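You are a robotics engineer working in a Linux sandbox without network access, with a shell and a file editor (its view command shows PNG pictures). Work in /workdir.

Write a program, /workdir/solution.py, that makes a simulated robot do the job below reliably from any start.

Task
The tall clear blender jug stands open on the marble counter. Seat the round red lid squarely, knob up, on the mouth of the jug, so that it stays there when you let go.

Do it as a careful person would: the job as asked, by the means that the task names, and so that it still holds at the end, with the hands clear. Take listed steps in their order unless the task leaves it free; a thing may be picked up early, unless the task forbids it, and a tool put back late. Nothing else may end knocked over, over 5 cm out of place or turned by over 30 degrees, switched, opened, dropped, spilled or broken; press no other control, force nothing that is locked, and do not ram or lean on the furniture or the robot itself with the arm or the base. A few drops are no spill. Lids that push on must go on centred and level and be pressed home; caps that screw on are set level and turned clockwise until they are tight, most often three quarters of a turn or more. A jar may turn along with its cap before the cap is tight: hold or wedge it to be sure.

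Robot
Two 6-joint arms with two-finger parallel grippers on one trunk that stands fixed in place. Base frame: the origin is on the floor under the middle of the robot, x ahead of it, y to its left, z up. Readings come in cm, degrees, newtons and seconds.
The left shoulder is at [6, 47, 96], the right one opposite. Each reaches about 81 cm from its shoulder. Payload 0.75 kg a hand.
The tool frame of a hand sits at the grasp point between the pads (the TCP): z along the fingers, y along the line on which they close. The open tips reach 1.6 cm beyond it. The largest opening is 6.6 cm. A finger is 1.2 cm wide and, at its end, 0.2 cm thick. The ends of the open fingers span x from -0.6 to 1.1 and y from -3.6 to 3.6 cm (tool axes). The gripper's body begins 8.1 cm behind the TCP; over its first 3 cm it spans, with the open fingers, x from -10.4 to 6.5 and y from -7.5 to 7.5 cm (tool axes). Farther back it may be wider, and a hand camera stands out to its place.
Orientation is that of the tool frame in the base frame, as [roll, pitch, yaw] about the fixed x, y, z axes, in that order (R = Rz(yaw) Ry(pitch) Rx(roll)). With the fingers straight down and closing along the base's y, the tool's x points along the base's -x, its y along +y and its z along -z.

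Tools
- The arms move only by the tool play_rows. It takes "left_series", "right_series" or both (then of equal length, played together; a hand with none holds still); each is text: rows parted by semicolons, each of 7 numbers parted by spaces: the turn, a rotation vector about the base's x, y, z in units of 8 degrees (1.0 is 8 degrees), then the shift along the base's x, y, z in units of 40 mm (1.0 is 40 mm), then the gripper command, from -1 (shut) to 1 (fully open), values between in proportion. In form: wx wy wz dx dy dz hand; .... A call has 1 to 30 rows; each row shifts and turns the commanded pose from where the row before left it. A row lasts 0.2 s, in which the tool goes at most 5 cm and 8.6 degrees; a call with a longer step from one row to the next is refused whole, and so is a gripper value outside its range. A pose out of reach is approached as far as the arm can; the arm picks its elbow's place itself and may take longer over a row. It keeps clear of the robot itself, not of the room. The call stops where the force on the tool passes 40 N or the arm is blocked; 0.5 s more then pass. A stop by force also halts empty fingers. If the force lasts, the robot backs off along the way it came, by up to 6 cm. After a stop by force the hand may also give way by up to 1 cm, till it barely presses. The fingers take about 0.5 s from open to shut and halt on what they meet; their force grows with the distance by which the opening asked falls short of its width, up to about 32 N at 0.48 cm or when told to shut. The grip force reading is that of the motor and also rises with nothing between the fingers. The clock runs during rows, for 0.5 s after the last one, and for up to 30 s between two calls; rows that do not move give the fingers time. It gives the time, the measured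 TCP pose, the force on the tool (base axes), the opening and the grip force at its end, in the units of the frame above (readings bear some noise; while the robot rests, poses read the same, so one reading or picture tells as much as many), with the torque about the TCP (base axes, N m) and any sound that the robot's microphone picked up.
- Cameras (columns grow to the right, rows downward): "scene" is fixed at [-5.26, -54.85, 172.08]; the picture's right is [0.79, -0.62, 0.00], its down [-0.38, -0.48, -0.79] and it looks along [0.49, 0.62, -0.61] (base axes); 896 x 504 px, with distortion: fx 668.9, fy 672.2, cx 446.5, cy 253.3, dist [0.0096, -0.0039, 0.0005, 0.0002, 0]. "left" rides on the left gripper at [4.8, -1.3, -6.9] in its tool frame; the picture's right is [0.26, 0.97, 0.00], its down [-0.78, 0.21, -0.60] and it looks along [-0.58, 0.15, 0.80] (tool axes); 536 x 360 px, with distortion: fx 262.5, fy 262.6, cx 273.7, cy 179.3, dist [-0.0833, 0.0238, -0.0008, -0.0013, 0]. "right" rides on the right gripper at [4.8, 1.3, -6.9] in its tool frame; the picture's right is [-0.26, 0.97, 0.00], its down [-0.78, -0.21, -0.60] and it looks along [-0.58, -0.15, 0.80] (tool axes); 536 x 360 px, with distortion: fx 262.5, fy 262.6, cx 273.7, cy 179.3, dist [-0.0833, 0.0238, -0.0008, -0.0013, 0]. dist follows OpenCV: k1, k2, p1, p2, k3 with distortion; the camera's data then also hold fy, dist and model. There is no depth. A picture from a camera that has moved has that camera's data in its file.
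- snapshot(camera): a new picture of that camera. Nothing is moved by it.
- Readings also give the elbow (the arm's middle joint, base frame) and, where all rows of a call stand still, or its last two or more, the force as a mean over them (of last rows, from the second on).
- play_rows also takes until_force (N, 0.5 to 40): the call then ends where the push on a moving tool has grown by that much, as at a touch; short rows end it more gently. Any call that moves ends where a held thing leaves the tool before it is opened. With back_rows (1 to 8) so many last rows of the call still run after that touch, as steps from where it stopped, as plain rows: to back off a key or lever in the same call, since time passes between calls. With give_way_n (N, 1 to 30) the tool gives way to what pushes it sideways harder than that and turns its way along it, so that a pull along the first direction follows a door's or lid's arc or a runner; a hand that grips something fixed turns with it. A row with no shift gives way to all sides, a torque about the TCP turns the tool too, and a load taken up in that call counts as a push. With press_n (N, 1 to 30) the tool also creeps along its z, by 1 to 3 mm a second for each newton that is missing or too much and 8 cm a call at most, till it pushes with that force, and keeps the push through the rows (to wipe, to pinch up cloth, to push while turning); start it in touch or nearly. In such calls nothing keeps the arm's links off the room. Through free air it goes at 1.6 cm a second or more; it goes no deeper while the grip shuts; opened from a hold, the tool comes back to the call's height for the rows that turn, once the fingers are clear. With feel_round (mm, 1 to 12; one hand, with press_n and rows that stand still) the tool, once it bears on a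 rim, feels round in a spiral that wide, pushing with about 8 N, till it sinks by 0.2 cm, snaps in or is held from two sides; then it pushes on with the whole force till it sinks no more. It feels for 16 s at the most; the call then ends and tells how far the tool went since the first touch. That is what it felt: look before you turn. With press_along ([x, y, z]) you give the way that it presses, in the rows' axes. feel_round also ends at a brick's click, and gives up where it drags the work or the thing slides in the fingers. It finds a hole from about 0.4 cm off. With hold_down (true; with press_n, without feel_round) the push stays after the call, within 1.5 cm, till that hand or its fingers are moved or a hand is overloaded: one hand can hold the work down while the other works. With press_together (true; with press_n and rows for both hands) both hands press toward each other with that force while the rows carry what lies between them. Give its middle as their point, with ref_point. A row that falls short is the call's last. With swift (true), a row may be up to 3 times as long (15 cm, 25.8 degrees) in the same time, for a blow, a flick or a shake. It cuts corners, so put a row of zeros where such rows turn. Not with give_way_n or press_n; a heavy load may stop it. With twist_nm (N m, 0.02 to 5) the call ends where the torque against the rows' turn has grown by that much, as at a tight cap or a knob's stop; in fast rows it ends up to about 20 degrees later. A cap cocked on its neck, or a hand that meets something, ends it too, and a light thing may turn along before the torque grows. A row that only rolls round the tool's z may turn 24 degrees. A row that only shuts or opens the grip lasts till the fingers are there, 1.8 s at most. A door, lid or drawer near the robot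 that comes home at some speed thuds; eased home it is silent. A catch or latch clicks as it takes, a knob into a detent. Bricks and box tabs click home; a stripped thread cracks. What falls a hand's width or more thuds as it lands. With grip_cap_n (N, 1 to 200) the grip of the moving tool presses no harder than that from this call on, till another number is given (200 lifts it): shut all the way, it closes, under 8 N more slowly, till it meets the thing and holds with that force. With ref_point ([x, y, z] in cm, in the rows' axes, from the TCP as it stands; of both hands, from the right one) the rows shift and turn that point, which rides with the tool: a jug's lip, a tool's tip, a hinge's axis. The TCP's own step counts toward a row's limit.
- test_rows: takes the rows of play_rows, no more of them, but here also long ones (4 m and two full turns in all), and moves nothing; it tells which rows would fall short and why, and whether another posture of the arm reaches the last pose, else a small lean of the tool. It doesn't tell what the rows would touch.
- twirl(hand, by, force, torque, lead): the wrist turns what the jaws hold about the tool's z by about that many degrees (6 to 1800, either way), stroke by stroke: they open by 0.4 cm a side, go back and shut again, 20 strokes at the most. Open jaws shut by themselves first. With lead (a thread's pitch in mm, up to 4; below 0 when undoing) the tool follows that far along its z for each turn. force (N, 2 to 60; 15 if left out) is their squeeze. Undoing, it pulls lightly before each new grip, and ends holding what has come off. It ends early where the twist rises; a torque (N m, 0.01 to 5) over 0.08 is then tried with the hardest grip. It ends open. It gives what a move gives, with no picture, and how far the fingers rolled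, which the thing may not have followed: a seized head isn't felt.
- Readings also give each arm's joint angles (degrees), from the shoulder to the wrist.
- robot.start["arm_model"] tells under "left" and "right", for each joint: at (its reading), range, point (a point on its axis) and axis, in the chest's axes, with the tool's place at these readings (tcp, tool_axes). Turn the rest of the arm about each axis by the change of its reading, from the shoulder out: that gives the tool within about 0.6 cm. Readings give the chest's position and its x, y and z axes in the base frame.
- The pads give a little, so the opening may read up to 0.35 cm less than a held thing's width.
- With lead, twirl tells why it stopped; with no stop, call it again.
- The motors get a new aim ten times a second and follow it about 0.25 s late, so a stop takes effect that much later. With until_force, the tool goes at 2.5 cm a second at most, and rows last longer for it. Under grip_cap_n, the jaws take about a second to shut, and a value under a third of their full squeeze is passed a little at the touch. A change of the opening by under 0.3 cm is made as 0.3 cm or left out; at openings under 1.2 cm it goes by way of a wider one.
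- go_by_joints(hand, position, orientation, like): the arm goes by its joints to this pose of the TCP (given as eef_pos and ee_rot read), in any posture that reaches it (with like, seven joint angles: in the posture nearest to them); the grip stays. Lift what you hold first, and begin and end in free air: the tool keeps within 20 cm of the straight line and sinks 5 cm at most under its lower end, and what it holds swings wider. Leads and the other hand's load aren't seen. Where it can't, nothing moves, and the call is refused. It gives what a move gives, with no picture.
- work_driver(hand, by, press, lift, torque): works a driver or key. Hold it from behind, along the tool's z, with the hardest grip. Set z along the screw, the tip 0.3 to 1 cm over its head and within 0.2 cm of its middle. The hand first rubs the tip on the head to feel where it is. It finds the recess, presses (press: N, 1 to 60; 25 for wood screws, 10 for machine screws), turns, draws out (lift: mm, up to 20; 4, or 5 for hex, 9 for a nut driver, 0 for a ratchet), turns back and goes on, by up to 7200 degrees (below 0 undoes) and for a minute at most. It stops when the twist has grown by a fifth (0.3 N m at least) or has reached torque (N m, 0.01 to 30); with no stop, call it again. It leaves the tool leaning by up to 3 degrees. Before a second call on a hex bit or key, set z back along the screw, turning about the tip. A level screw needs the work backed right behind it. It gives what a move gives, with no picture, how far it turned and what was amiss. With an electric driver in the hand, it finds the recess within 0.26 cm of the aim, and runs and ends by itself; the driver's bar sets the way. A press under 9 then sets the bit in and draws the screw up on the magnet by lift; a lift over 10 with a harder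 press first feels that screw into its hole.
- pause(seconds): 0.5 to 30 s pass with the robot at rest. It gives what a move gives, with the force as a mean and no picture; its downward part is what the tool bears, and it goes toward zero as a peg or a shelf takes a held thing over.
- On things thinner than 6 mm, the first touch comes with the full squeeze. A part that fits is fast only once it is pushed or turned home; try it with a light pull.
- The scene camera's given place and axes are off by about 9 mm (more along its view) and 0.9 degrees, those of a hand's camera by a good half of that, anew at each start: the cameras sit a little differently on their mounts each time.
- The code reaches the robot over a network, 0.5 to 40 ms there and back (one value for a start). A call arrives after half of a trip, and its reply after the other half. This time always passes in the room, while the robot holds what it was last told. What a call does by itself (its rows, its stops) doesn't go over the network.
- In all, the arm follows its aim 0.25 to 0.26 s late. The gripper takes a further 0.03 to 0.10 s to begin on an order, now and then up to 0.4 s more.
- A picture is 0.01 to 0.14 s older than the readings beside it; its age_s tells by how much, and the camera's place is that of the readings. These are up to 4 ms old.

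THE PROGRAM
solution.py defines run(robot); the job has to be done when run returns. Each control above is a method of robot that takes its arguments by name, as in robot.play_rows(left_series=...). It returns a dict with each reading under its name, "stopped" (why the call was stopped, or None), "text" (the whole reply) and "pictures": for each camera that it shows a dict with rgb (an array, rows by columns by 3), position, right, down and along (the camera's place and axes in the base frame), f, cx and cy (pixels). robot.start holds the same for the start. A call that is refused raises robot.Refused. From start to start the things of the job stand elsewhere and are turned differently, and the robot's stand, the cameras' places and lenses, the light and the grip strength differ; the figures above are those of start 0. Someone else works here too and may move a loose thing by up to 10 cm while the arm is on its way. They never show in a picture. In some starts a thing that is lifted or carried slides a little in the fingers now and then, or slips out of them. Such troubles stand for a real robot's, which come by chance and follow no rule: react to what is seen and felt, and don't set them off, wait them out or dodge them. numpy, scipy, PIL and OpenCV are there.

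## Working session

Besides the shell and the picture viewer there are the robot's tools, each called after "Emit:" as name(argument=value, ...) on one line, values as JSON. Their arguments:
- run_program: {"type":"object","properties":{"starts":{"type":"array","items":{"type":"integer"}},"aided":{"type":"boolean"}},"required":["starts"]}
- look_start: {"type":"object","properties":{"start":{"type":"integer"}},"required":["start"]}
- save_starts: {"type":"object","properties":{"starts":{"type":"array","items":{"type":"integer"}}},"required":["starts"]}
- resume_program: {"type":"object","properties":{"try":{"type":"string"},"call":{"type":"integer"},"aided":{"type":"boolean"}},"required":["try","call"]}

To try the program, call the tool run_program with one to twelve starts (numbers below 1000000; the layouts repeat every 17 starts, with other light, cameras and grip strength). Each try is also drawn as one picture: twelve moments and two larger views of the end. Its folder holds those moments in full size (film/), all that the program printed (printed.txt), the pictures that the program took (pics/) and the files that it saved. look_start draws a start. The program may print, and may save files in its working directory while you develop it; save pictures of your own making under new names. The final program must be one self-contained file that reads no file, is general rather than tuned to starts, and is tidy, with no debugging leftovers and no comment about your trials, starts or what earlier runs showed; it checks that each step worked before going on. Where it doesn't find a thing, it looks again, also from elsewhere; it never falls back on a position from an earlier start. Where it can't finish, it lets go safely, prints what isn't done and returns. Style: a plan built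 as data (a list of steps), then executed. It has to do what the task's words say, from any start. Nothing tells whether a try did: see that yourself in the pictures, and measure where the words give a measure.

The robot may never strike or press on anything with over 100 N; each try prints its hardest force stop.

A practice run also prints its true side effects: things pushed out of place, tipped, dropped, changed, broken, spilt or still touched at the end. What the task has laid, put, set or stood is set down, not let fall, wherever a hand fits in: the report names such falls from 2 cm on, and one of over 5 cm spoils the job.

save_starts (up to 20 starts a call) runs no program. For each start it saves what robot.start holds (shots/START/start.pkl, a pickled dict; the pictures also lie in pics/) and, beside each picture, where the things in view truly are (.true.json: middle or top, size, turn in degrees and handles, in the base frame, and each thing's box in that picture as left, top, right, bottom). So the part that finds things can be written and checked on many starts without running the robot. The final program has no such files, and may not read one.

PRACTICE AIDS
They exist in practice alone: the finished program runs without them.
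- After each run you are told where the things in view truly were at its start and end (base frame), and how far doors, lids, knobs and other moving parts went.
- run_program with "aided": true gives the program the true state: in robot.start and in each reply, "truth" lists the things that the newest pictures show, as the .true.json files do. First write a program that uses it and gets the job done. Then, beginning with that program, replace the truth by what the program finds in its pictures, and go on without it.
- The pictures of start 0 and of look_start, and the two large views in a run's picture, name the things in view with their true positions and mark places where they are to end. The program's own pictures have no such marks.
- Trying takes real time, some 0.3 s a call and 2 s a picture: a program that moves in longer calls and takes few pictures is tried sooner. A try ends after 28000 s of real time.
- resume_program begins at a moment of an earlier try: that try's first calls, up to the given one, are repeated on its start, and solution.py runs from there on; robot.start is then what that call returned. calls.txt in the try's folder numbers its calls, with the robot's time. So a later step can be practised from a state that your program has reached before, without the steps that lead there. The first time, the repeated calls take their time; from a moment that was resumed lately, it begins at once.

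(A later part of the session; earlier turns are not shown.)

Emit:
run_program(starts=[20,21,23,24,28,32,33,22], aided=true)

```text
start 20: the program ran to its end; ended at 105 s after 106 calls; force stops 0; side effects: none; picture: runs/026_start20/film.png
truly, at the start (base frame, cm): blender lid middle [49.5, -14.4, 92.0], turned -151.0 degrees; blender jug middle [52.9, 3.0, 100.3], turned -90.0 degrees; wine bottle cap middle [50.5, -49.5, 121.1], turned -90.0 degrees; wine bottle middle [50.5, -49.5, 106.3], turned -90.0 degrees; kitchen roll middle [50.0, -37.0, 102.7], turned -90.0 degrees; wine cooler middle [50.5, -49.5, 99.5], turned -90.0 degrees; kitchen roll stand middle [50.0, -37.0, 106.7], turned -90.0 degrees; pale green towel middle [50.3, 41.5, 90.7], its own corners [[41.8, 63.2, 90.7], [41.8, 19.8, 90.7], [58.8, 19.9, 90.7], [58.7, 63.1, 90.7]], 100% lying open; white tray middle [50.3, 42.5, 91.3], turned -90.0 degrees; air fryer timer middle [64.7, -49.5, 114.0], turned to 0.0 degrees (shut 0.0, open 240.0); mini oven door middle [63.3, 41.2, 106.1], turned to 0.0 degrees (shut 0.0, open 80.0); sandwich press switch middle [66.0, 30.0, 119.1], turned to -0.0 degrees (shut 0.0, open 20.0); water box tap button middle [40.4, 80.5, 95.7], slid to -0.0 (shut 0.0, open 0.4); microwave start key middle [62.6, -24.8, 106.5], slid to -0.0 (shut 0.0, open 0.3); water box middle [50.0, 80.5, 104.5], turned -90.0 degrees; microwave stop key middle [62.6, -24.8, 102.5], slid to -0.0 (shut 0.0, open 0.3)
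truly, at the end (base frame, cm): blender lid middle [51.1, 2.9, 112.5], turned -116.0 degrees; blender jug middle [53.0, 2.9, 100.3], turned -91.0 degrees; kitchen roll middle [50.0, -37.0, 102.7], turned -90.0 degrees; kitchen roll stand middle [50.0, -37.0, 106.7], turned -90.0 degrees
truly, parts that move: air fryer timer turns from 0 (shut) to 240 (open) degrees: 0 at the start, 0 to 0 on the way, 0 at the end; mini oven door turns from 0 (shut) to 80 (open) degrees: 0 at the start, 0 to 0 on the way, 0 at the end; sandwich press switch turns from 0 (shut) to 20 (open) degrees: -0 at the start, -0 to -0 on the way, -0 at the end; water box tap button slides from 0 (shut) to 4 (open) mm: -0 at the start, -0 to -0 on the way, -0 at the end; microwave start key slides from 0 (shut) to 3 (open) mm: -0 at the start, -0 to -0 on the way, -0 at the end; microwave stop key slides from 0 (shut) to 3 (open) mm: -0 at the start, -0 to -0 on the way, -0 at the end; mini oven heat dial turns from 0 (shut) to 250 (open) degrees: 0 at the start, 0 to 0 on the way, 0 at the end; mini oven mode dial turns from 0 (shut) to 120 (open) degrees: 0 at the start, 0 to 0 on the way, 0 at the end
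The lid is pressed home on the jug.

start 21: the program ran to its end; ended at 142 s after 128 calls; force stops 0; side effects: none; picture: runs/026_start21/film.png
truly, at the start (base frame, cm): blender lid middle [44.3, -14.0, 92.0], turned -11.0 degrees; blender jug middle [44.9, 2.9, 100.3], turned 89.0 degrees; wine bottle cap middle [45.5, -44.5, 121.1], turned -90.0 degrees; wine bottle middle [45.5, -44.5, 106.3], turned -90.0 degrees; wine cooler middle [45.5, -44.5, 99.5], turned -90.0 degrees; kitchen roll middle [45.0, -32.0, 102.7], turned -90.0 degrees; kitchen roll stand middle [45.0, -32.0, 106.7], turned -90.0 degrees; pale green towel middle [45.3, 46.5, 90.7], its own corners [[36.8, 68.2, 90.7], [36.8, 24.8, 90.7], [53.8, 24.9, 90.7], [53.7, 68.1, 90.7]], 100% lying open; white tray middle [45.3, 47.5, 91.3], turned -90.0 degrees; air fryer timer middle [59.7, -44.5, 114.0], turned to 0.0 degrees (shut 0.0, open 240.0); mini oven door middle [58.3, 46.2, 106.1], turned to 0.0 degrees (shut 0.0, open 80.0); air fryer heat dial middle [59.7, -34.5, 114.0], turned to 0.0 degrees (shut 0.0, open 270.0); sandwich press switch middle [61.0, 35.0, 119.1], turned to -0.0 degrees (shut 0.0, open 20.0); mini oven heat dial middle [57.2, 25.7, 111.0], turned to 0.0 degrees (shut 0.0, open 250.0); mini oven mode dial middle [57.2, 25.7, 104.0], turned to 0.0 degrees (shut 0.0, open 120.0); mini oven timer middle [57.2, 25.7, 97.0], turned to 0.0 degrees (shut 0.0, open 240.0)
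truly, at the end (base frame, cm): blender lid middle [46.9, 2.9, 112.5], turned 24.0 degrees; blender jug middle [45.0, 3.0, 100.3], turned 87.0 degrees; kitchen roll middle [45.0, -32.0, 102.7], turned -90.0 degrees; kitchen roll stand middle [45.0, -32.0, 106.7], turned -90.0 degrees; wine bottle cap middle [45.5, -44.5, 121.1], turned -90.0 degrees; wine bottle middle [45.5, -44.5, 106.3], turned -90.0 degrees; wine cooler middle [45.5, -44.5, 99.5], turned -90.0 degrees
truly, parts that move: air fryer timer turns from 0 (shut) to 240 (open) degrees: 0 at the start, 0 to 0 on the way, 0 at the end; mini oven door turns from 0 (shut) to 80 (open) degrees: 0 at the start, 0 to 0 on the way, 0 at the end; air fryer heat dial turns from 0 (shut) to 270 (open) degrees: 0 at the start, 0 to 0 on the way, 0 at the end; sandwich press switch turns from 0 (shut) to 20 (open) degrees: -0 at the start, -0 to -0 on the way, -0 at the end; mini oven heat dial turns from 0 (shut) to 250 (open) degrees: 0 at the start, 0 to 0 on the way, 0 at the end; mini oven mode dial turns from 0 (shut) to 120 (open) degrees: 0 at the start, 0 to 0 on the way, 0 at the end; mini oven timer turns from 0 (shut) to 240 (open) degrees: 0 at the start, 0 to 0 on the way, 0 at the end; sandwich press lid turns from 0 (shut) to 48 (open) degrees: -0 at the start, -0 to -0 on the way, -0 at the end
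Could not take the lid: the lid has moved.
The lid is pressed home on the jug.

start 23: the program ran to its end; ended at 164 s after 180 calls; force stops 0; side effects: none; picture: runs/026_start23/film.png
truly, at the start (base frame, cm): blender lid middle [38.8, -19.9, 92.0], turned -101.0 degrees; blender jug middle [42.0, 1.6, 100.3], turned 169.0 degrees; wine bottle cap middle [40.5, -49.5, 121.1], turned -90.0 degrees; wine bottle middle [40.5, -49.5, 106.3], turned -90.0 degrees; kitchen roll middle [40.0, -37.0, 102.7], turned -90.0 degrees; wine cooler middle [40.5, -49.5, 99.5], turned -90.0 degrees; kitchen roll stand middle [40.0, -37.0, 106.7], turned -90.0 degrees; air fryer timer middle [54.7, -49.5, 114.0], turned to 0.0 degrees (shut 0.0, open 240.0); mini oven door middle [53.3, 41.2, 106.1], turned to 0.0 degrees (shut 0.0, open 80.0); air fryer heat dial middle [54.7, -39.5, 114.0], turned to 0.0 degrees (shut 0.0, open 270.0); pale green towel middle [40.3, 41.5, 90.7], its own corners [[31.8, 63.2, 90.7], [31.8, 19.8, 90.7], [48.8, 19.9, 90.7], [48.7, 63.1, 90.7]], 100% lying open; white tray middle [40.3, 42.5, 91.3], turned -90.0 degrees; sandwich press switch middle [56.0, 30.0, 119.1], turned to -0.0 degrees (shut 0.0, open 20.0); microwave start key middle [52.6, -24.8, 106.5], slid to -0.0 (shut 0.0, open 0.3); microwave stop key middle [52.6, -24.8, 102.5], slid to -0.0 (shut 0.0, open 0.3); mini oven heat dial middle [52.2, 20.7, 111.0], turned to 0.0 degrees (shut 0.0, open 250.0)
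truly, at the end (base frame, cm): blender lid middle [42.4, 3.6, 112.5], turned -47.0 degrees; blender jug middle [42.0, 1.7, 100.3], turned 169.0 degrees; kitchen roll middle [40.0, -37.0, 102.7], turned -90.0 degrees; kitchen roll stand middle [40.0, -37.0, 106.7], turned -90.0 degrees; wine bottle cap middle [40.5, -49.5, 121.1], turned -90.0 degrees; wine bottle middle [40.5, -49.5, 106.3], turned -90.0 degrees; pale green towel middle [40.3, 41.5, 90.7], its own corners [[31.8, 63.2, 90.7], [31.8, 19.8, 90.7], [48.8, 19.9, 90.7], [48.7, 63.1, 90.7]], 100% lying open; white tray middle [40.3, 42.5, 91.3], turned -90.0 degrees; wine cooler middle [40.5, -49.5, 99.5], turned -90.0 degrees; mini oven heat dial middle [52.2, 20.7, 111.0], turned to 0.0 degrees (shut 0.0, open 250.0); microwave start key middle [52.6, -24.8, 106.5], slid to -0.0 (shut 0.0, open 0.3); mini oven mode dial middle [52.2, 20.7, 104.0], turned to 0.0 degrees (shut 0.0, open 120.0); microwave stop key middle [52.6, -24.8, 102.5], slid to -0.0 (shut 0.0, open 0.3); mini oven timer middle [52.2, 20.7, 97.0], turned to 0.0 degrees (shut 0.0, open 240.0); mini oven door middle [53.3, 41.2, 106.1], turned to 0.0 degrees (shut 0.0, open 80.0)
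truly, parts that move: air fryer timer turns from 0 (shut) to 240 (open) degrees: 0 at the start, 0 to 0 on the way, 0 at the end; mini oven door turns from 0 (shut) to 80 (open) degrees: 0 at the start, 0 to 0 on the way, 0 at the end; air fryer heat dial turns from 0 (shut) to 270 (open) degrees: 0 at the start, 0 to 0 on the way, 0 at the end; sandwich press switch turns from 0 (shut) to 20 (open) degrees: -0 at the start, -0 to -0 on the way, -0 at the end; microwave start key slides from 0 (shut) to 3 (open) mm: -0 at the start, -0 to -0 on the way, -0 at the end; microwave stop key slides from 0 (shut) to 3 (open) mm: -0 at the start, -0 to -0 on the way, -0 at the end; mini oven heat dial turns from 0 (shut) to 250 (open) degrees: 0 at the start, 0 to 0 on the way, 0 at the end; mini oven mode dial turns from 0 (shut) to 120 (open) degrees: 0 at the start, 0 to 0 on the way, 0 at the end
The lid is pressed home on the jug.

start 24: the program ran to its end; ended at 177 s after 174 calls; force stops 0; side effects: none; picture: runs/026_start24/film.png
truly, at the start (base frame, cm): blender lid middle [48.6, -7.3, 92.0], turned 86.0 degrees; blender jug middle [47.9, 8.0, 100.3], turned -90.0 degrees; wine bottle middle [45.5, -44.5, 106.3], turned -90.0 degrees; wine cooler middle [45.5, -44.5, 99.5], turned -90.0 degrees; kitchen roll middle [45.0, -32.0, 102.7], turned -90.0 degrees; kitchen roll stand middle [45.0, -32.0, 106.7], turned -90.0 degrees; pale green towel middle [45.3, 46.5, 90.7], its own corners [[36.8, 68.2, 90.7], [36.8, 24.8, 90.7], [53.8, 24.9, 90.7], [53.7, 68.1, 90.7]], 100% lying open; white tray middle [45.3, 47.5, 91.3], turned -90.0 degrees; mini oven door middle [58.3, 46.2, 106.1], turned to 0.0 degrees (shut 0.0, open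 80.0); air fryer heat dial middle [59.7, -34.5, 114.0], turned to 0.0 degrees (shut 0.0, open 270.0); sandwich press switch middle [61.0, 35.0, 119.1], turned to -0.0 degrees (shut 0.0, open 20.0); mini oven heat dial middle [57.2, 25.7, 111.0], turned to 0.0 degrees (shut 0.0, open 250.0); mini oven mode dial middle [57.2, 25.7, 104.0], turned to 0.0 degrees (shut 0.0, open 120.0); mini oven timer middle [57.2, 25.7, 97.0], turned to 0.0 degrees (shut 0.0, open 240.0); microwave start key middle [57.6, -19.8, 106.5], slid to -0.0 (shut 0.0, open 0.3); microwave stop key middle [57.6, -19.8, 102.5], slid to -0.0 (shut 0.0, open 0.3)
truly, at the end (base frame, cm): blender lid middle [46.0, 8.0, 112.5], turned 67.0 degrees; blender jug middle [48.0, 8.0, 100.3], turned -90.0 degrees; kitchen roll middle [45.0, -32.0, 102.7], turned -90.0 degrees; kitchen roll stand middle [45.0, -32.0, 106.7], turned -90.0 degrees; wine bottle cap middle [45.5, -44.5, 121.1], turned -90.0 degrees; wine bottle middle [45.5, -44.5, 106.3], turned -90.0 degrees; wine cooler middle [45.5, -44.5, 99.5], turned -90.0 degrees
truly, parts that move: mini oven door turns from 0 (shut) to 80 (open) degrees: 0 at the start, 0 to 0 on the way, 0 at the end; air fryer heat dial turns from 0 (shut) to 270 (open) degrees: 0 at the start, 0 to 0 on the way, 0 at the end; sandwich press switch turns from 0 (shut) to 20 (open) degrees: -0 at the start, -0 to -0 on the way, -0 at the end; mini oven heat dial turns from 0 (shut) to 250 (open) degrees: 0 at the start, 0 to 0 on the way, 0 at the end; mini oven mode dial turns from 0 (shut) to 120 (open) degrees: 0 at the start, 0 to 0 on the way, 0 at the end; mini oven timer turns from 0 (shut) to 240 (open) degrees: 0 at the start, 0 to 0 on the way,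 0 at the end; microwave start key slides from 0 (shut) to 3 (open) mm: -0 at the start, -0 to -0 on the way, -0 at the end; microwave stop key slides from 0 (shut) to 3 (open) mm: -0 at the start, -0 to -0 on the way, -0 at the end
Could not pick up the lid: the lid has moved.
The lid is pressed home on the jug.

start 28: the program ran to its end; ended at 127 s after 108 calls; force stops 0; side effects: roll stand was pushed out of place; picture: runs/026_start28/film.png
truly, at the start (base frame, cm): blender lid middle [48.9, -16.4, 92.0], turned -93.0 degrees; blender jug middle [43.1, 6.4, 100.3], turned 97.0 degrees; wine bottle cap middle [45.5, -44.5, 121.1], turned -90.0 degrees; wine bottle middle [45.5, -44.5, 106.3], turned -90.0 degrees; wine cooler middle [45.5, -44.5, 99.5], turned -90.0 degrees; kitchen roll middle [45.0, -32.0, 102.7], turned -90.0 degrees; kitchen roll stand middle [45.0, -32.0, 106.7], turned -90.0 degrees; pale green towel middle [45.3, 46.5, 90.7], its own corners [[36.8, 68.2, 90.7], [36.8, 24.8, 90.7], [53.8, 24.9, 90.7], [53.7, 68.1, 90.7]], 100% lying open; white tray middle [45.3, 47.5, 91.3], turned -90.0 degrees; air fryer timer middle [59.7, -44.5, 114.0], turned to 0.0 degrees (shut 0.0, open 240.0); mini oven door middle [58.3, 46.2, 106.1], turned to 0.0 degrees (shut 0.0, open 80.0); air fryer heat dial middle [59.7, -34.5, 114.0], turned to 0.0 degrees (shut 0.0, open 270.0); sandwich press switch middle [61.0, 35.0, 119.1], turned to -0.0 degrees (shut 0.0, open 20.0); mini oven heat dial middle [57.2, 25.7, 111.0], turned to 0.0 degrees (shut 0.0, open 250.0); mini oven mode dial middle [57.2, 25.7, 104.0], turned to 0.0 degrees (shut 0.0, open 120.0); mini oven timer middle [57.2, 25.7, 97.0], turned to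 0.0 degrees (shut 0.0, open 240.0)
truly, at the end (base frame, cm): blender lid middle [45.0, 6.6, 112.5], turned -121.0 degrees; blender jug middle [43.1, 6.4, 100.3], turned 95.0 degrees; wine bottle cap middle [45.9, -44.5, 121.1], turned -94.0 degrees; wine bottle middle [45.9, -44.5, 106.3], turned -94.0 degrees; wine cooler middle [45.9, -44.5, 99.5], turned -94.0 degrees; pale green towel middle [45.3, 46.5, 90.7], its own corners [[36.8, 68.2, 90.7], [36.8, 24.8, 90.7], [53.8, 24.9, 90.7], [53.7, 68.1, 90.7]], 100% lying open
truly, parts that move: air fryer timer turns from 0 (shut) to 240 (open) degrees: 0 at the start, 0 to 0 on the way, 0 at the end; mini oven door turns from 0 (shut) to 80 (open) degrees: 0 at the start, 0 to 0 on the way, 0 at the end; air fryer heat dial turns from 0 (shut) to 270 (open) degrees: 0 at the start, 0 to 0 on the way, 0 at the end; sandwich press switch turns from 0 (shut) to 20 (open) degrees: -0 at the start, -0 to -0 on the way, -0 at the end; mini oven heat dial turns from 0 (shut) to 250 (open) degrees: 0 at the start, 0 to 0 on the way, 0 at the end; mini oven mode dial turns from 0 (shut) to 120 (open) degrees: 0 at the start, 0 to 0 on the way, 0 at the end; mini oven timer turns from 0 (shut) to 240 (open) degrees: 0 at the start, 0 to 0 on the way, 0 at the end; sandwich press lid turns from 0 (shut) to 48 (open) degrees: -0 at the start, -0 to -0 on the way, -0 at the end
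Could not take the lid: the lid has moved.
The lid is pressed home on the jug.

start 32: the program ran to its end; ended at 342 s after 260 calls; force stops 1, the hardest at 40 N; side effects: blender lid was dropped, not set down; picture: runs/026_start32/film.png
truly, at the start (base frame, cm): blender lid middle [47.7, -9.7, 92.0], turned 80.0 degrees; blender jug middle [45.6, 7.1, 100.3], turned 96.0 degrees; wine bottle middle [45.5, -44.5, 106.3], turned -90.0 degrees; wine cooler middle [45.5, -44.5, 99.5], turned -90.0 degrees; kitchen roll middle [45.0, -32.0, 102.7], turned -90.0 degrees; kitchen roll stand middle [45.0, -32.0, 106.7], turned -90.0 degrees; pale green towel middle [45.3, 46.5, 90.7], its own corners [[36.8, 68.2, 90.7], [36.8, 24.8, 90.7], [53.8, 24.9, 90.7], [53.7, 68.1, 90.7]], 100% lying open; white tray middle [45.3, 47.5, 91.3], turned -90.0 degrees; mini oven door middle [58.3, 46.2, 106.1], turned to 0.0 degrees (shut 0.0, open 80.0); air fryer heat dial middle [59.7, -34.5, 114.0], turned to 0.0 degrees (shut 0.0, open 270.0); sandwich press switch middle [61.0, 35.0, 119.1], turned to -0.0 degrees (shut 0.0, open 20.0); mini oven heat dial middle [57.2, 25.7, 111.0], turned to 0.0 degrees (shut 0.0, open 250.0); mini oven mode dial middle [57.2, 25.7, 104.0], turned to 0.0 degrees (shut 0.0, open 120.0); mini oven timer middle [57.2, 25.7, 97.0], turned to 0.0 degrees (shut 0.0, open 240.0); microwave start key middle [57.6, -19.8, 106.5], slid to -0.0 (shut 0.0, open 0.3); sandwich press lid middle [70.0, 42.5, 124.1], turned to -0.0 degrees (shut 0.0, open 48.0)
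truly, at the end (base frame, cm): blender lid middle [52.3, -19.1, 94.6], turned -50.0 degrees; blender jug middle [45.5, 7.1, 100.3], turned 96.0 degrees; kitchen roll middle [45.0, -32.0, 102.7], turned -90.0 degrees; kitchen roll stand middle [45.0, -32.0, 106.7], turned -90.0 degrees; wine bottle middle [45.5, -44.5, 106.3], turned -90.0 degrees; wine cooler middle [45.5, -44.5, 99.5], turned -90.0 degrees
truly, parts that move: mini oven door turns from 0 (shut) to 80 (open) degrees: 0 at the start, 0 to 0 on the way, 0 at the end; air fryer heat dial turns from 0 (shut) to 270 (open) degrees: 0 at the start, 0 to 0 on the way, 0 at the end; sandwich press switch turns from 0 (shut) to 20 (open) degrees: -0 at the start, -0 to -0 on the way, -0 at the end; mini oven heat dial turns from 0 (shut) to 250 (open) degrees: 0 at the start, 0 to 0 on the way, 0 at the end; mini oven mode dial turns from 0 (shut) to 120 (open) degrees: 0 at the start, 0 to 0 on the way, 0 at the end; mini oven timer turns from 0 (shut) to 240 (open) degrees: 0 at the start, 0 to 0 on the way, 0 at the end; microwave start key slides from 0 (shut) to 3 (open) mm: -0 at the start, -0 to -0 on the way, -0 at the end; sandwich press lid turns from 0 (shut) to 48 (open) degrees: -0 at the start, -0 to -0 on the way, -0 at the end
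Could not seat the lid and press it home: the left arm stopped in row 4 (left hand): the held thing left the tool; the commanded pose is now the measured one.
Could not pick up the lid: the lid is not where it was.
Could not pick up the lid: the lid is not where it was.
Could not pick up the lid: the lid is not where it was.
Could not pick up the lid: the lid is not where it was.
Could not pick up the lid: the lid is not where it was.
Could not pick up the lid: the lid is not where it was.
Could not pick up the lid: the lid is not where it was.
Not done: the lid is not seated on the jug.

start 33: the program ran to its end; ended at 119 s after 104 calls; force stops 0; side effects: none; picture: runs/026_start33/film.png
truly, at the start (base frame, cm): blender lid middle [44.2, -10.6, 92.0], turned 178.0 degrees; blender jug middle [45.5, 9.2, 100.3], turned -16.0 degrees; wine bottle middle [45.5, -44.5, 106.3], turned -90.0 degrees; wine cooler middle [45.5, -44.5, 99.5], turned -90.0 degrees; kitchen roll middle [45.0, -32.0, 102.7], turned -90.0 degrees; kitchen roll stand middle [45.0, -32.0, 106.7], turned -90.0 degrees; pale green towel middle [45.3, 46.5, 90.7], its own corners [[36.8, 68.2, 90.7], [36.8, 24.8, 90.7], [53.8, 24.9, 90.7], [53.7, 68.1, 90.7]], 100% lying open; white tray middle [45.3, 47.5, 91.3], turned -90.0 degrees; mini oven door middle [58.3, 46.2, 106.1], turned to 0.0 degrees (shut 0.0, open 80.0); air fryer heat dial middle [59.7, -34.5, 114.0], turned to 0.0 degrees (shut 0.0, open 270.0); sandwich press switch middle [61.0, 35.0, 119.1], turned to -0.0 degrees (shut 0.0, open 20.0); mini oven heat dial middle [57.2, 25.7, 111.0], turned to 0.0 degrees (shut 0.0, open 250.0); mini oven mode dial middle [57.2, 25.7, 104.0], turned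 to 0.0 degrees (shut 0.0, open 120.0); mini oven timer middle [57.2, 25.7, 97.0], turned to 0.0 degrees (shut 0.0, open 240.0); microwave start key middle [57.6, -19.8, 106.5], slid to -0.0 (shut 0.0, open 0.3); microwave stop key middle [57.6, -19.8, 102.5], slid to -0.0 (shut 0.0, open 0.3)
truly, at the end (base frame, cm): blender lid middle [45.2, 7.3, 112.5], turned -169.0 degrees; blender jug middle [45.7, 9.1, 100.3], turned -14.0 degrees; kitchen roll middle [45.0, -32.0, 102.7], turned -90.0 degrees; kitchen roll stand middle [45.0, -32.0, 106.7], turned -90.0 degrees; wine cooler middle [45.5, -44.5, 99.5], turned -90.0 degrees
truly, parts that move: mini oven door turns from 0 (shut) to 80 (open) degrees: 0 at the start, 0 to 0 on the way, 0 at the end; air fryer heat dial turns from 0 (shut) to 270 (open) degrees: 0 at the start, 0 to 0 on the way, 0 at the end; sandwich press switch turns from 0 (shut) to 20 (open) degrees: -0 at the start, -0 to -0 on the way, -0 at the end; mini oven heat dial turns from 0 (shut) to 250 (open) degrees: 0 at the start, 0 to 0 on the way, 0 at the end; mini oven mode dial turns from 0 (shut) to 120 (open) degrees: 0 at the start, 0 to 0 on the way, 0 at the end; mini oven timer turns from 0 (shut) to 240 (open) degrees: 0 at the start, 0 to 0 on the way, 0 at the end; microwave start key slides from 0 (shut) to 3 (open) mm: -0 at the start, -0 to -0 on the way, -0 at the end; microwave stop key slides from 0 (shut) to 3 (open) mm: -0 at the start, -0 to -0 on the way, -0 at the end
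Could not take the lid: the lid has moved.
The lid is pressed home on the jug.

start 22: the program ran to its end; ended at 152 s after 154 calls; force stops 0; side effects: none; picture: runs/026_start22/film.png
truly, at the start (base frame, cm): blender lid middle [45.3, -10.9, 92.0], turned -8.0 degrees; blender jug middle [46.3, 8.5, 100.3], turned 108.0 degrees; wine bottle cap middle [45.5, -44.5, 121.1], turned -90.0 degrees; wine bottle middle [45.5, -44.5, 106.3], turned -90.0 degrees; wine cooler middle [45.5, -44.5, 99.5], turned -90.0 degrees; kitchen roll middle [45.0, -32.0, 102.7], turned -90.0 degrees; kitchen roll stand middle [45.0, -32.0, 106.7], turned -90.0 degrees; pale green towel middle [45.3, 46.5, 90.7], its own corners [[36.8, 68.2, 90.7], [36.8, 24.8, 90.7], [53.8, 24.9, 90.7], [53.7, 68.1, 90.7]], 100% lying open; white tray middle [45.3, 47.5, 91.3], turned -90.0 degrees; air fryer timer middle [59.7, -44.5, 114.0], turned to 0.0 degrees (shut 0.0, open 240.0); mini oven door middle [58.3, 46.2, 106.1], turned to 0.0 degrees (shut 0.0, open 80.0); air fryer heat dial middle [59.7, -34.5, 114.0], turned to 0.0 degrees (shut 0.0, open 270.0); sandwich press switch middle [61.0, 35.0, 119.1], turned to -0.0 degrees (shut 0.0, open 20.0); mini oven heat dial middle [57.2, 25.7, 111.0], turned to 0.0 degrees (shut 0.0, open 250.0); mini oven mode dial middle [57.2, 25.7, 104.0], turned to 0.0 degrees (shut 0.0, open 120.0); mini oven timer middle [57.2, 25.7, 97.0], turned to 0.0 degrees (shut 0.0, open 240.0)
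truly, at the end (base frame, cm): blender lid middle [48.2, 9.1, 112.5], turned -13.0 degrees; blender jug middle [46.3, 8.5, 100.3], turned 108.0 degrees; kitchen roll middle [45.0, -32.0, 102.7], turned -90.0 degrees; kitchen roll stand middle [45.0, -32.0, 106.7], turned -90.0 degrees; wine bottle cap middle [45.5, -44.5, 121.1], turned -90.0 degrees; wine bottle middle [45.5, -44.5, 106.3], turned -90.0 degrees; wine cooler middle [45.5, -44.5, 99.5], turned -90.0 degrees
truly, parts that move: air fryer timer turns from 0 (shut) to 240 (open) degrees: 0 at the start, 0 to 0 on the way, 0 at the end; mini oven door turns from 0 (shut) to 80 (open) degrees: 0 at the start, 0 to 0 on the way, 0 at the end; air fryer heat dial turns from 0 (shut) to 270 (open) degrees: 0 at the start, 0 to 0 on the way, 0 at the end; sandwich press switch turns from 0 (shut) to 20 (open) degrees: -0 at the start, -0 to -0 on the way, -0 at the end; mini oven heat dial turns from 0 (shut) to 250 (open) degrees: 0 at the start, 0 to 0 on the way, 0 at the end; mini oven mode dial turns from 0 (shut) to 120 (open) degrees: 0 at the start, 0 to 0 on the way, 0 at the end; mini oven timer turns from 0 (shut) to 240 (open) degrees: 0 at the start, 0 to 0 on the way, 0 at the end; sandwich press lid turns from 0 (shut) to 48 (open) degrees: -0 at the start, -0 to -0 on the way, -0 at the end
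The lid is pressed home on the jug.
```

```bash
cd /workdir && python3 tmp/sum3.py 'runs/026_*'; cut -c1-220 runs/026_start28/trace.txt | head -120
```

```text
026_start20 | take r 8 62: -0.1 -0.1 -0.1 -0.1 -0.1 -0.1 over -0.1 seat o o o SNAP(true 0.25 -0.10; J4 54; Fz 16.8)
026_start21 | take r 0 62: SB<take the lid has moved> | take r 16 62: 0.1 0.1 0.1 0.1 0.1 0.1 over 0.7 REGRIP -0.0 -0.1 seat o o o o SNAP(true -0.05 0.07; J4 66; Fz 27.0)
026_start22 | take l -28 62: -0.0 -0.0 0.1 0.7 0.7 REGRIP -0.0 -0.0 -0.1 0.5 0.6 over 1.2 REGRIP -0.0 -0.1 seat o o o SNAP(true 0.15 0.10; J4 87; Fz 20.1)
026_start23 | take r 0 54: -0.0 -0.1 -0.0 -0.0 -0.1 1.0 over 1.1 REGRIP 0.1 0.2 seat o o o o FAILEDPRESS(true 0.33 -0.11; plane yes) 0.0 0.3 o o o o SNAP(true 0.03 -0.01; J4 61; Fz 20.6)
026_start24 | take r 12 40: SB<take the lid has moved> | take r 0 40: 0.1 0.1 0.1 | take l -24 62: 0.4 0.4 0.4 0.4 0.4 0.4 over 0.4 seat o o SB<shifted> 0.5 o o o SNAP(true 0.05 0.10; J4 87; Fz 19.4)
026_start28 | take r 0 62: SB<take the lid has moved> | take r 80 62: 0.1 0.1 0.0 0.0 0.0 0.1 over 0.1 seat o o o SNAP(true -0.04 0.06; J4 58; Fz 19.3)
026_start32 | take r 24 40: 0.1 0.1 0.1 | take l -28 62: 0.1 0.0 0.0 0.0 0.0 0.1 over 0.2 seat o o o o 40N FAILEDPRESS(true 0.06 -0.00; plane yes) -0.1 SLIP(z 120.72) SB<lift the left arm stopped in row 4 (left hand): the held thing left th> | take r 0 40: SB<take the lid is not where it was> | take r 0 40: SB<take the lid is not where it was> | take r 0 40: SB<take the lid is not where it was> | take r 0 40: SB<take the lid is not where it was> | take r 0 40: SB<take the lid is not where it was> | take r 0 40: SB<take the lid is not where it was> | take r 0 40: SB<take the lid is not where it was>
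026_start33 | take r 0 62: SB<take the lid has moved> | take r 36 62: 0.0 0.0 0.1 0.0 0.0 0.2 over 0.5 seat o o o SNAP(true 0.14 0.07; J4 45; Fz 15.5)
    #1 1.6 r by [-14.06   5.01   0.19] at [16.35, -41.86, 116.27] p0.0 F [5.8, 3.0, 8.8] J [103, 0, 117] op 6.59   
    #2 3.7 r by [ -1.35  19.86 -10.27] at [14.51, -22.62, 105.76] p4.5 F [-0.1, -10.7, -5.7] J [111, -4, 87] op 6.59   
  snap 0 #3 calibrate right lid [ 48.9 -16.4  92. ] 0 jug [45.04  6.64] 0
    #4 6.0 r by [-3.51 -5.38  6.24] at [11.04, -27.29, 112.01] p25.2 F [1.9, 8.8, 7.0] J [116, -20, 89] op 6.59   
right offset [ 0.91   0.266 -0.335]
    #5 7.5 l by [-14.04  -5.03   0.15] at [16.42, 41.99, 116.12] p0.1 F [6.9, -1.6, 7.4] J [104, 0, 116] op 6.59   
    #6 9.6 l by [ -1.42 -19.99 -10.12] at [14.47, 22.44, 105.89] p4.7 F [-0.9, 9.4, -6.1] J [110, -4, 87] op 6.59   
  snap 1 #7 calibrate left lid [ 48.9 -16.4  92. ] 0 jug [45.04  6.64] 0
    #8 11.8 l by [-3.47  5.56  6.11] at [10.97, 27.17, 111.94] p24.9 F [1.2, -9.2, 6.1] J [116, -20, 89] op 6.59   
left offset [ 0.358  0.139 -0.522]
JUGSCORE 0.58 [ 45.87   7.84 109.01   0.     0.  ]
SURVEY [ 49.2 -13.4  90. ] [ 45.1   8.7 110.5]
STEP watch_jug left
    #9 17.1 l by [ 18.7  -14.71   6.26] at [29.51, 13.0, 118.01] p41.6 F [-4.5, 9.3, -5.2] J [84, -31, 74] op 6.59   
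  snap 2 #10 find_rim left lid [ 48.9 -16.4  92. ] 0 jug [45.04  6.64] 0
JUGSCORE 0.66 [ 4.5180e+01  6.6300e+00  1.1106e+02 -1.0000e-02  4.0000e-02]
RIM [ 45.32   6.54 110.97] [-0.8  2.5]
STEP take right 0 62
    #11 22.7 r by [22.17 14.   -9.95] at [32.91, -13.77, 101.83] p61.7 F [-3.5, -13.0, -2.3] J [114, -70, 63] op 6.59   
  snap 3 #12 take right lid [ 48.9 -16.4  92. ] 0 jug [45.04  6.64] 0
    #13 24.1 r by [ 3.27 -3.47 -0.03] at [36.42, -16.86, 101.1] p61.7 F [4.3, 13.6, -1.2] J [118, -73, 57] op 6.59   
  snap 4 #14 take right lid [ 48.9 -16.4  92. ] 0 jug [45.04  6.64] 0
    #15 25.9 r by [ 7.72  0.03 -3.6 ] at [43.93, -17.21, 98.09] p61.8 F [-8.3, -10.6, 1.2] J [114, -81, 47] op 6.59   
    #16 26.7 r by [ 0.13  0.23 -0.35] at [44.12, -17.04, 97.73] p61.8 F [-9.5, -10.1, 0.8] J [113, -82, 46] op 6.59   
  snap 5 #17 take right lid [49.7 -7.1 92. ] 0 jug [45.04  6.64] 0
SETBACK in take the lid has moved
STEP clear_hands
STEP let_go right
    #18 28.0 r by [0. 0. 0.] at [44.15, -17.01, 97.75] p61.8 F [-8.5, -8.9, 0.9] J [113, -82, 46] op 6.59   
    #19 29.1 r by [0. 0. 4.] at [44.23, -16.66, 100.14] p60.9 F [-1.0, -0.3, -9.3] J [110, -76, 47] op 6.59   
    #20 29.8 r by [-0.05 -0.21  0.97] at [44.18, -16.83, 101.13] p60.9 F [-0.8, -0.6, -9.0] J [110, -74, 47] op 6.59   
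    #21 31.6 r by [-9.   -0.07  0.  ] at [35.53, -16.77, 102.14] p61.8 F [7.1, 13.1, -2.4] J [118, -72, 58] op 6.59   
    #22 32.3 r by [0.   0.   1.86] at [35.37, -17.04, 103.5] p61.5 F [0.6, -0.4, -8.7] J [117, -70, 59] op 6.59   
    #23 34.8 r by [-24.37 -10.96   8.5 ] at [11.17, -27.87, 112.94] p25.5 F [2.1, 2.1, -8.7] J [114, -21, 91] op 6.59   
STEP let_go left
    #24 35.9 l by [0. 0. 0.] at [29.67, 12.84, 118.06] p42.0 F [-1.4, 4.2, -0.8] J [84, -31, 74] op 6.59   
    #25 37.0 l by [0. 0. 4.] at [29.7, 12.88, 122.05] p42.2 F [-4.1, 11.3, -11.2] J [74, -31, 81] op 6.59   
    #26 39.0 l by [-8.45  3.09  0.  ] at [21.3, 15.2, 121.66] p41.7 F [3.0, -12.0, 8.2] J [83, -37, 89] op 6.59   
    #27 39.7 l by [0. 0. 0.] at [21.25, 15.21, 121.66] p41.7 F [2.7, -12.9, 8.2] J [83, -37, 89] op 6.59   
    #28 41.6 l by [-10.25  12.79  -9.66] at [11.06, 28.42, 112.82] p25.8 F [1.4, -8.5, 7.3] J [115, -21, 91] op 6.59   
  snap 6 #29 survey scene lid [49.7 -7.1 92. ] 0 jug [45.04  6.64] 0
JUGSCORE 0.56 [ 45.65   8.03 109.37   0.     0.  ]
SURVEY [50.2 -4.7 90. ] [ 45.1   8.6 110.5]
STEP watch_jug left
    #30 46.9 l by [ 18.57 -15.96   5.38] at [29.26, 12.84, 117.78] p41.0 F [-5.6, 9.6, -6.8] J [85, -30, 74] op 6.59   
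  snap 7 #31 find_rim left lid [49.7 -7.1 92. ] 0 jug [45.04  6.64] 0
JUGSCORE 0.66 [ 4.553e+01  6.630e+00  1.110e+02 -1.000e-02  5.000e-02]
RIM [ 45.33   6.53 110.98] [-0.9  2.4]
STEP take right 80 62
    #32 53.3 r by [ 36.48   7.47 -11.23] at [46.86, -20.38, 102.46] p61.8 F [-15.5, -0.2, 2.8] J [102, 70, 60] op 6.59   
  snap 8 #33 take right lid [49.7 -7.1 92. ] 0 jug [45.04  6.64] 0
    #34 55.3 r by [ 1.48  8.47 -5.84] at [48.61, -12.52, 95.92] p61.5 F [-13.9, -6.8, 2.2] J [96, 76, 50] op 6.59   
    #35 56.0 r by [-0.16  0.36  0.42] at [48.46, -12.11, 95.95] p61.4 F [-11.1, -6.4, -0.8] J [96, 76, 50] op 6.59   
    #36 56.8 r by [-0.07  0.12  0.4 ] at [48.46, -12.0, 96.01] p61.2 F [-9.5, -6.0, -2.0] J [95, 76, 50] op 6.59   
    #37 57.5 r by [-0.07  0.05  0.36] at [48.49, -11.9, 96.15] p61.0 F [-7.1, -5.5, -4.3] J [95, 75, 50] op 6.59   
    #38 58.2 r by [-0.09 -0.01  0.28] at [48.42, -11.84, 96.09] p60.8 F [0.6, -0.3, -5.1] J [95, 75, 50] op 6.59   
    #39 59.0 r by [-0.05 -0.04  0.32] at [48.39, -11.87, 96.04] p60.5 F [1.3, 0.1, -6.9] J [95, 75, 50] op 6.59   
  snap 9 #40 take right lid [49.7 -7.1 92. ] 0 jug [45.04  6.64] 0
    #41 60.0 r by [-0.02 -0.29  0.55] at [48.51, -11.97, 96.86] p61.1 F [12.5, 5.6, -3.9] J [95, 75, 49] op 6.59   
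  snap 10 #42 take right lid [49.7 -7.1 92. ] 0 jug [45.04  6.64] 0
    #43 61.4 r by [ 0.53  4.63 -2.31] at [48.71, -7.69, 95.83] p61.6 F [-13.8, -8.9, 0.8] J [90, 77, 45] op 6.59   
    #44 62.1 r by [ 0.2   0.21 -0.77] at [48.94, -7.5, 95.07] p61.6 F [-13.9, -8.5, 2.1] J [90, 78, 45] op 6.59   
    #45 62.8 r by [ 0.06  0.1  -0.31] at [49.05, -7.37, 94.68] p61.6 F [-14.0, -9.2, 2.5] J [90, 78, 44] op 6.59   
  snap 11 #46 take right lid [49.7 -7.1 92. ] 0 jug [45.04  6.64] 0
    #47 63.9 r by [ 0.07 -0.1  -1.03] at [49.21, -7.22, 94.08] p61.9 F [-3.1, -3.3, 4.5] J [90, 79, 44] op 6.59   
    #48 64.6 r by [-0.06 -0.15 -0.26] at [49.24, -7.2, 94.03] p62.2 F [3.4, 1.5, 4.9] J [90, 80, 44] op 6.59   
    #49 65.3 r by [-0.07 -0.16 -0.23] at [49.09, -7.3, 93.76] p62.2 F [3.8, 2.5, 5.3] J [90, 80, 44] op 6.59   
    #50 66.1 r by [ 0.02 -0.1  -0.07] at [49.08, -7.32, 93.73] p62.2 F [3.5, 2.0, 5.1] J [90, 80, 44] op 6.59   
    #51 66.8 r by [ 0.02 -0.09 -0.05] at [49.17, -7.48, 93.64] p62.2 F [4.0, 3.6, 4.6] J [91, 81, 44] op 6.59   
  snap 12 #52 take right lid [49.7 -7.1 92. ] 0 jug [45.04  6.64] 0
    #53 68.5 r by [0. 0. 0.] at [49.17, -7.53, 93.62] p62.3 F [-4.9, -0.4, 3.5] J [91, 81, 44] op 4.62   
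  snap 13 #54 check_hold right lid [49.9 -7.1 92. ] 0 jug [45.04  6.64] 0
HOLD op 4.62 miss [ 0.11 -0.   -0.08] axis [-63.2  -3.2]
STEP lift right [[49.3, -6.6, 94.6]]
    #55 69.7 r by [0. 0. 5.] at [49.06, -7.78, 95.81] p60.3 F [-2.2, -0.1, -8.1] J [89, 74, 46] op 4.62   
  snap 14 #56 check_hold right lid [49.7 -7.3 94.3] 3 jug [45.04  6.64] 0
HOLD op 4.62 miss [ 0.07  0.   -0.13] axis [-63.5  -1.6]
STEP lift right [[46.0, -13.0, 94.0], [46.0, -13.0, 103.0], [46.0, -13.0, 110.5]] [0.0, 0.0, 0.0]
    #57 73.4 r by [-3.78 -5.35  2.22] at [47.83, -10.09, 97.87] p60.0 F [12.1, 11.0, -7.0] J [107, 128, 2] op 4.62   
  snap 15 #58 check_hold right lid [ 48.5 -10.3  95.9] 3 jug [45.04  6.64] 0
HOLD op 4.62 miss [ 0.16 -0.05 -0.02] axis [-62.4  -4.2]
    #59 74.5 r by [-2.68 -2.89  9.11] at [47.72, -10.11, 97.91] p59.9 F [10.6, 8.1, -5.9] J [108, 135, 2] op 4.62   
  snap 16 #60 check_hold right lid [ 48.3 -10.3  96. ] 4 jug [45.04  6.64] 0
HOLD op 4.62 miss [ 0.19 -0.05 -0.02] axis [-62.4  -4.3]
    #61 75.7 r by [-2.58 -2.9  16.58] at [47.61, -10.53, 98.23] p59.3 F [5.3, -0.2, -6.7] J [108, 139, 0] op 4.62   
  snap 17 #62 check_hold right lid [ 48.3 -10.8  96.4] 5 jug [45.04  6.64] 0
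HOLD op 4.62 miss [ 0.15 -0.07 -0.04] axis [-63.3  -4.5]
    #63 79.2 r by [-2.5   2.01 22.29] at [45.2, -8.13, 122.26] p61.3 F [-9.9, -19.9, -14.4] J [49, 127, -75] op 4.62   
  snap 18 #64 check_hold right lid [ 45.3  -8.7 119.8] 3 jug [45.04  6.64] 0
HOLD op 4.62 miss [ 0.23  0.02 -0.1 ] axis [-63.4  -2.3]
STEP hold_over_jug right
STEP lift right [[44.4, 5.3, 116.5]] [53.7]
    #65 82.8 r by [-1.3  12.66 -1.75] at [43.69, 3.94, 120.46] p60.7 F [-14.6, -19.5, -13.8] J [49, 175, -47] op 4.62   
  snap 19 #66 check_hold right lid [ 43.6   4.2 118.2] 3 jug [45.04  6.64] 0
HOLD op 4.62 miss [ 0.23  0.02 -0.1 ] axis [-63.4  -2.3]
STEP watch_jug left
    #67 83.9 l by [ 0.37 -2.35  0.39] at [29.84, 10.64, 118.13] p42.2 F [-2.3, 13.1, -11.0] J [79, -32, 75] op 6.59   
  snap 20 #68 find_rim left lid [ 43.6   4.2 118.3] 3 jug [45.04  6.64] 0
JUGSCORE 0.68 [ 4.5040e+01  6.4400e+00  1.1101e+02 -1.0000e-02  4.0000e-02]
RIM [ 45.18   6.45 110.87] [-0.9  2.3]
STEP seat right left
  snap 21 #69 seat left lid [ 43.7   4.2 118.3] 3 jug [45.04  6.64] 0
OVER [-0.97 -2.43  5.77] true [-1.34 -2.44  5.8 ] turn [ 0.9 -3.1  0.1]
    #70 89.1 r by [ 0.75  2.36 -2.21] at [44.7, 6.07, 118.5] p63.8 F [-3.4, -6.1, 0.1] J [50, 172, -40] op 4.62   
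    #71 89.8 r by [-0.15  0.15 -0.13] at [44.58, 6.23, 118.5] p64.0 F [0.8, -1.7, 4.3] J [50, 172, -39] op 4.62   
  snap 22 #72 seat left lid [ 44.7   6.5 116.3] 0 jug [45.04  6.64] 0
OVER [-0.28 -0.04  3.77] true [-0.34 -0.14  3.8 ] turn [-0.6 -0.3  0. ]
    #73 91.7 r by [ 0.26  0.08 -1.77] at [44.83, 6.41, 116.68] p63.6 F [4.9, 5.5, 8.6] J [53, 170, -36] op 4.62   
  snap 23 #74 seat left lid [ 45.    6.7 114.5] 1 jug [45.04  6.64] 0
OVER [0.04 0.05 1.95] true [-0.04  0.06  2.  ] turn [ 0.1  0.2 -0. ]
    #75 93.2 r by [-0.03 -0.03 -0.2 ] at [44.81, 6.49, 116.34] p63.6 F [5.2, 6.6, 7.3] J [54, 170, -36] op 4.62   
    #76 93.9 r by [-0.01 -0.09 -0.2 ] at [44.79, 6.5, 115.73] p63.2 F [7.9, 10.0, 8.1] J [55, 170, -35] op 4.62   
    #77 94.7 r by [ 0.  -0.1 -0.2] at [44.79, 6.56, 115.28] p63.0 F [7.7, 11.1, 9.3] J [55, 170, -35] op 4.62   
    #78 95.4 r by [ 0.   -0.14 -0.2 ] at [44.81, 6.57, 114.94] p63.1 F [12.8, 19.5, 11.8] J [56, 170, -34] op 4.62   
    #79 96.1 r by [-0.01 -0.15 -0.11] at [44.78, 6.47, 114.9] p63.3 F [12.6, 20.8, 11.9] J [57, 170, -33] op 4.62   
    #80 96.8 r by [ 0.01 -0.08 -0.07] at [44.76, 6.42, 114.9] p63.4 F [13.9, 20.7, 11.9] J [57, 170, -33] op 4.62   
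    #81 97.5 r by [ 0.02 -0.04 -0.07] at [44.71, 6.36, 114.91] p63.5 F [13.2, 21.2, 10.9] J [58, 170, -33] op 4.62   
    #82 98.3 r by [ 0.06  0.   -0.08] at [44.73, 6.34, 114.91] p63.6 F [5.9, 12.9, 6.3] J [58, 170, -33] op 4.62   
    #83 99.0 r by [ 0.04  0.01 -0.08] at [44.73, 6.34, 114.91] p63.6 F [9.6, 18.3, 10.1] J [58, 170, -33] op 4.62   
    #84 99.7 r by [ 0.04  0.01 -0.08] at [44.76, 6.35, 114.88] p63.7 F [10.5, 19.2, 11.1] J [58, 170, -32] op 4.62   
```

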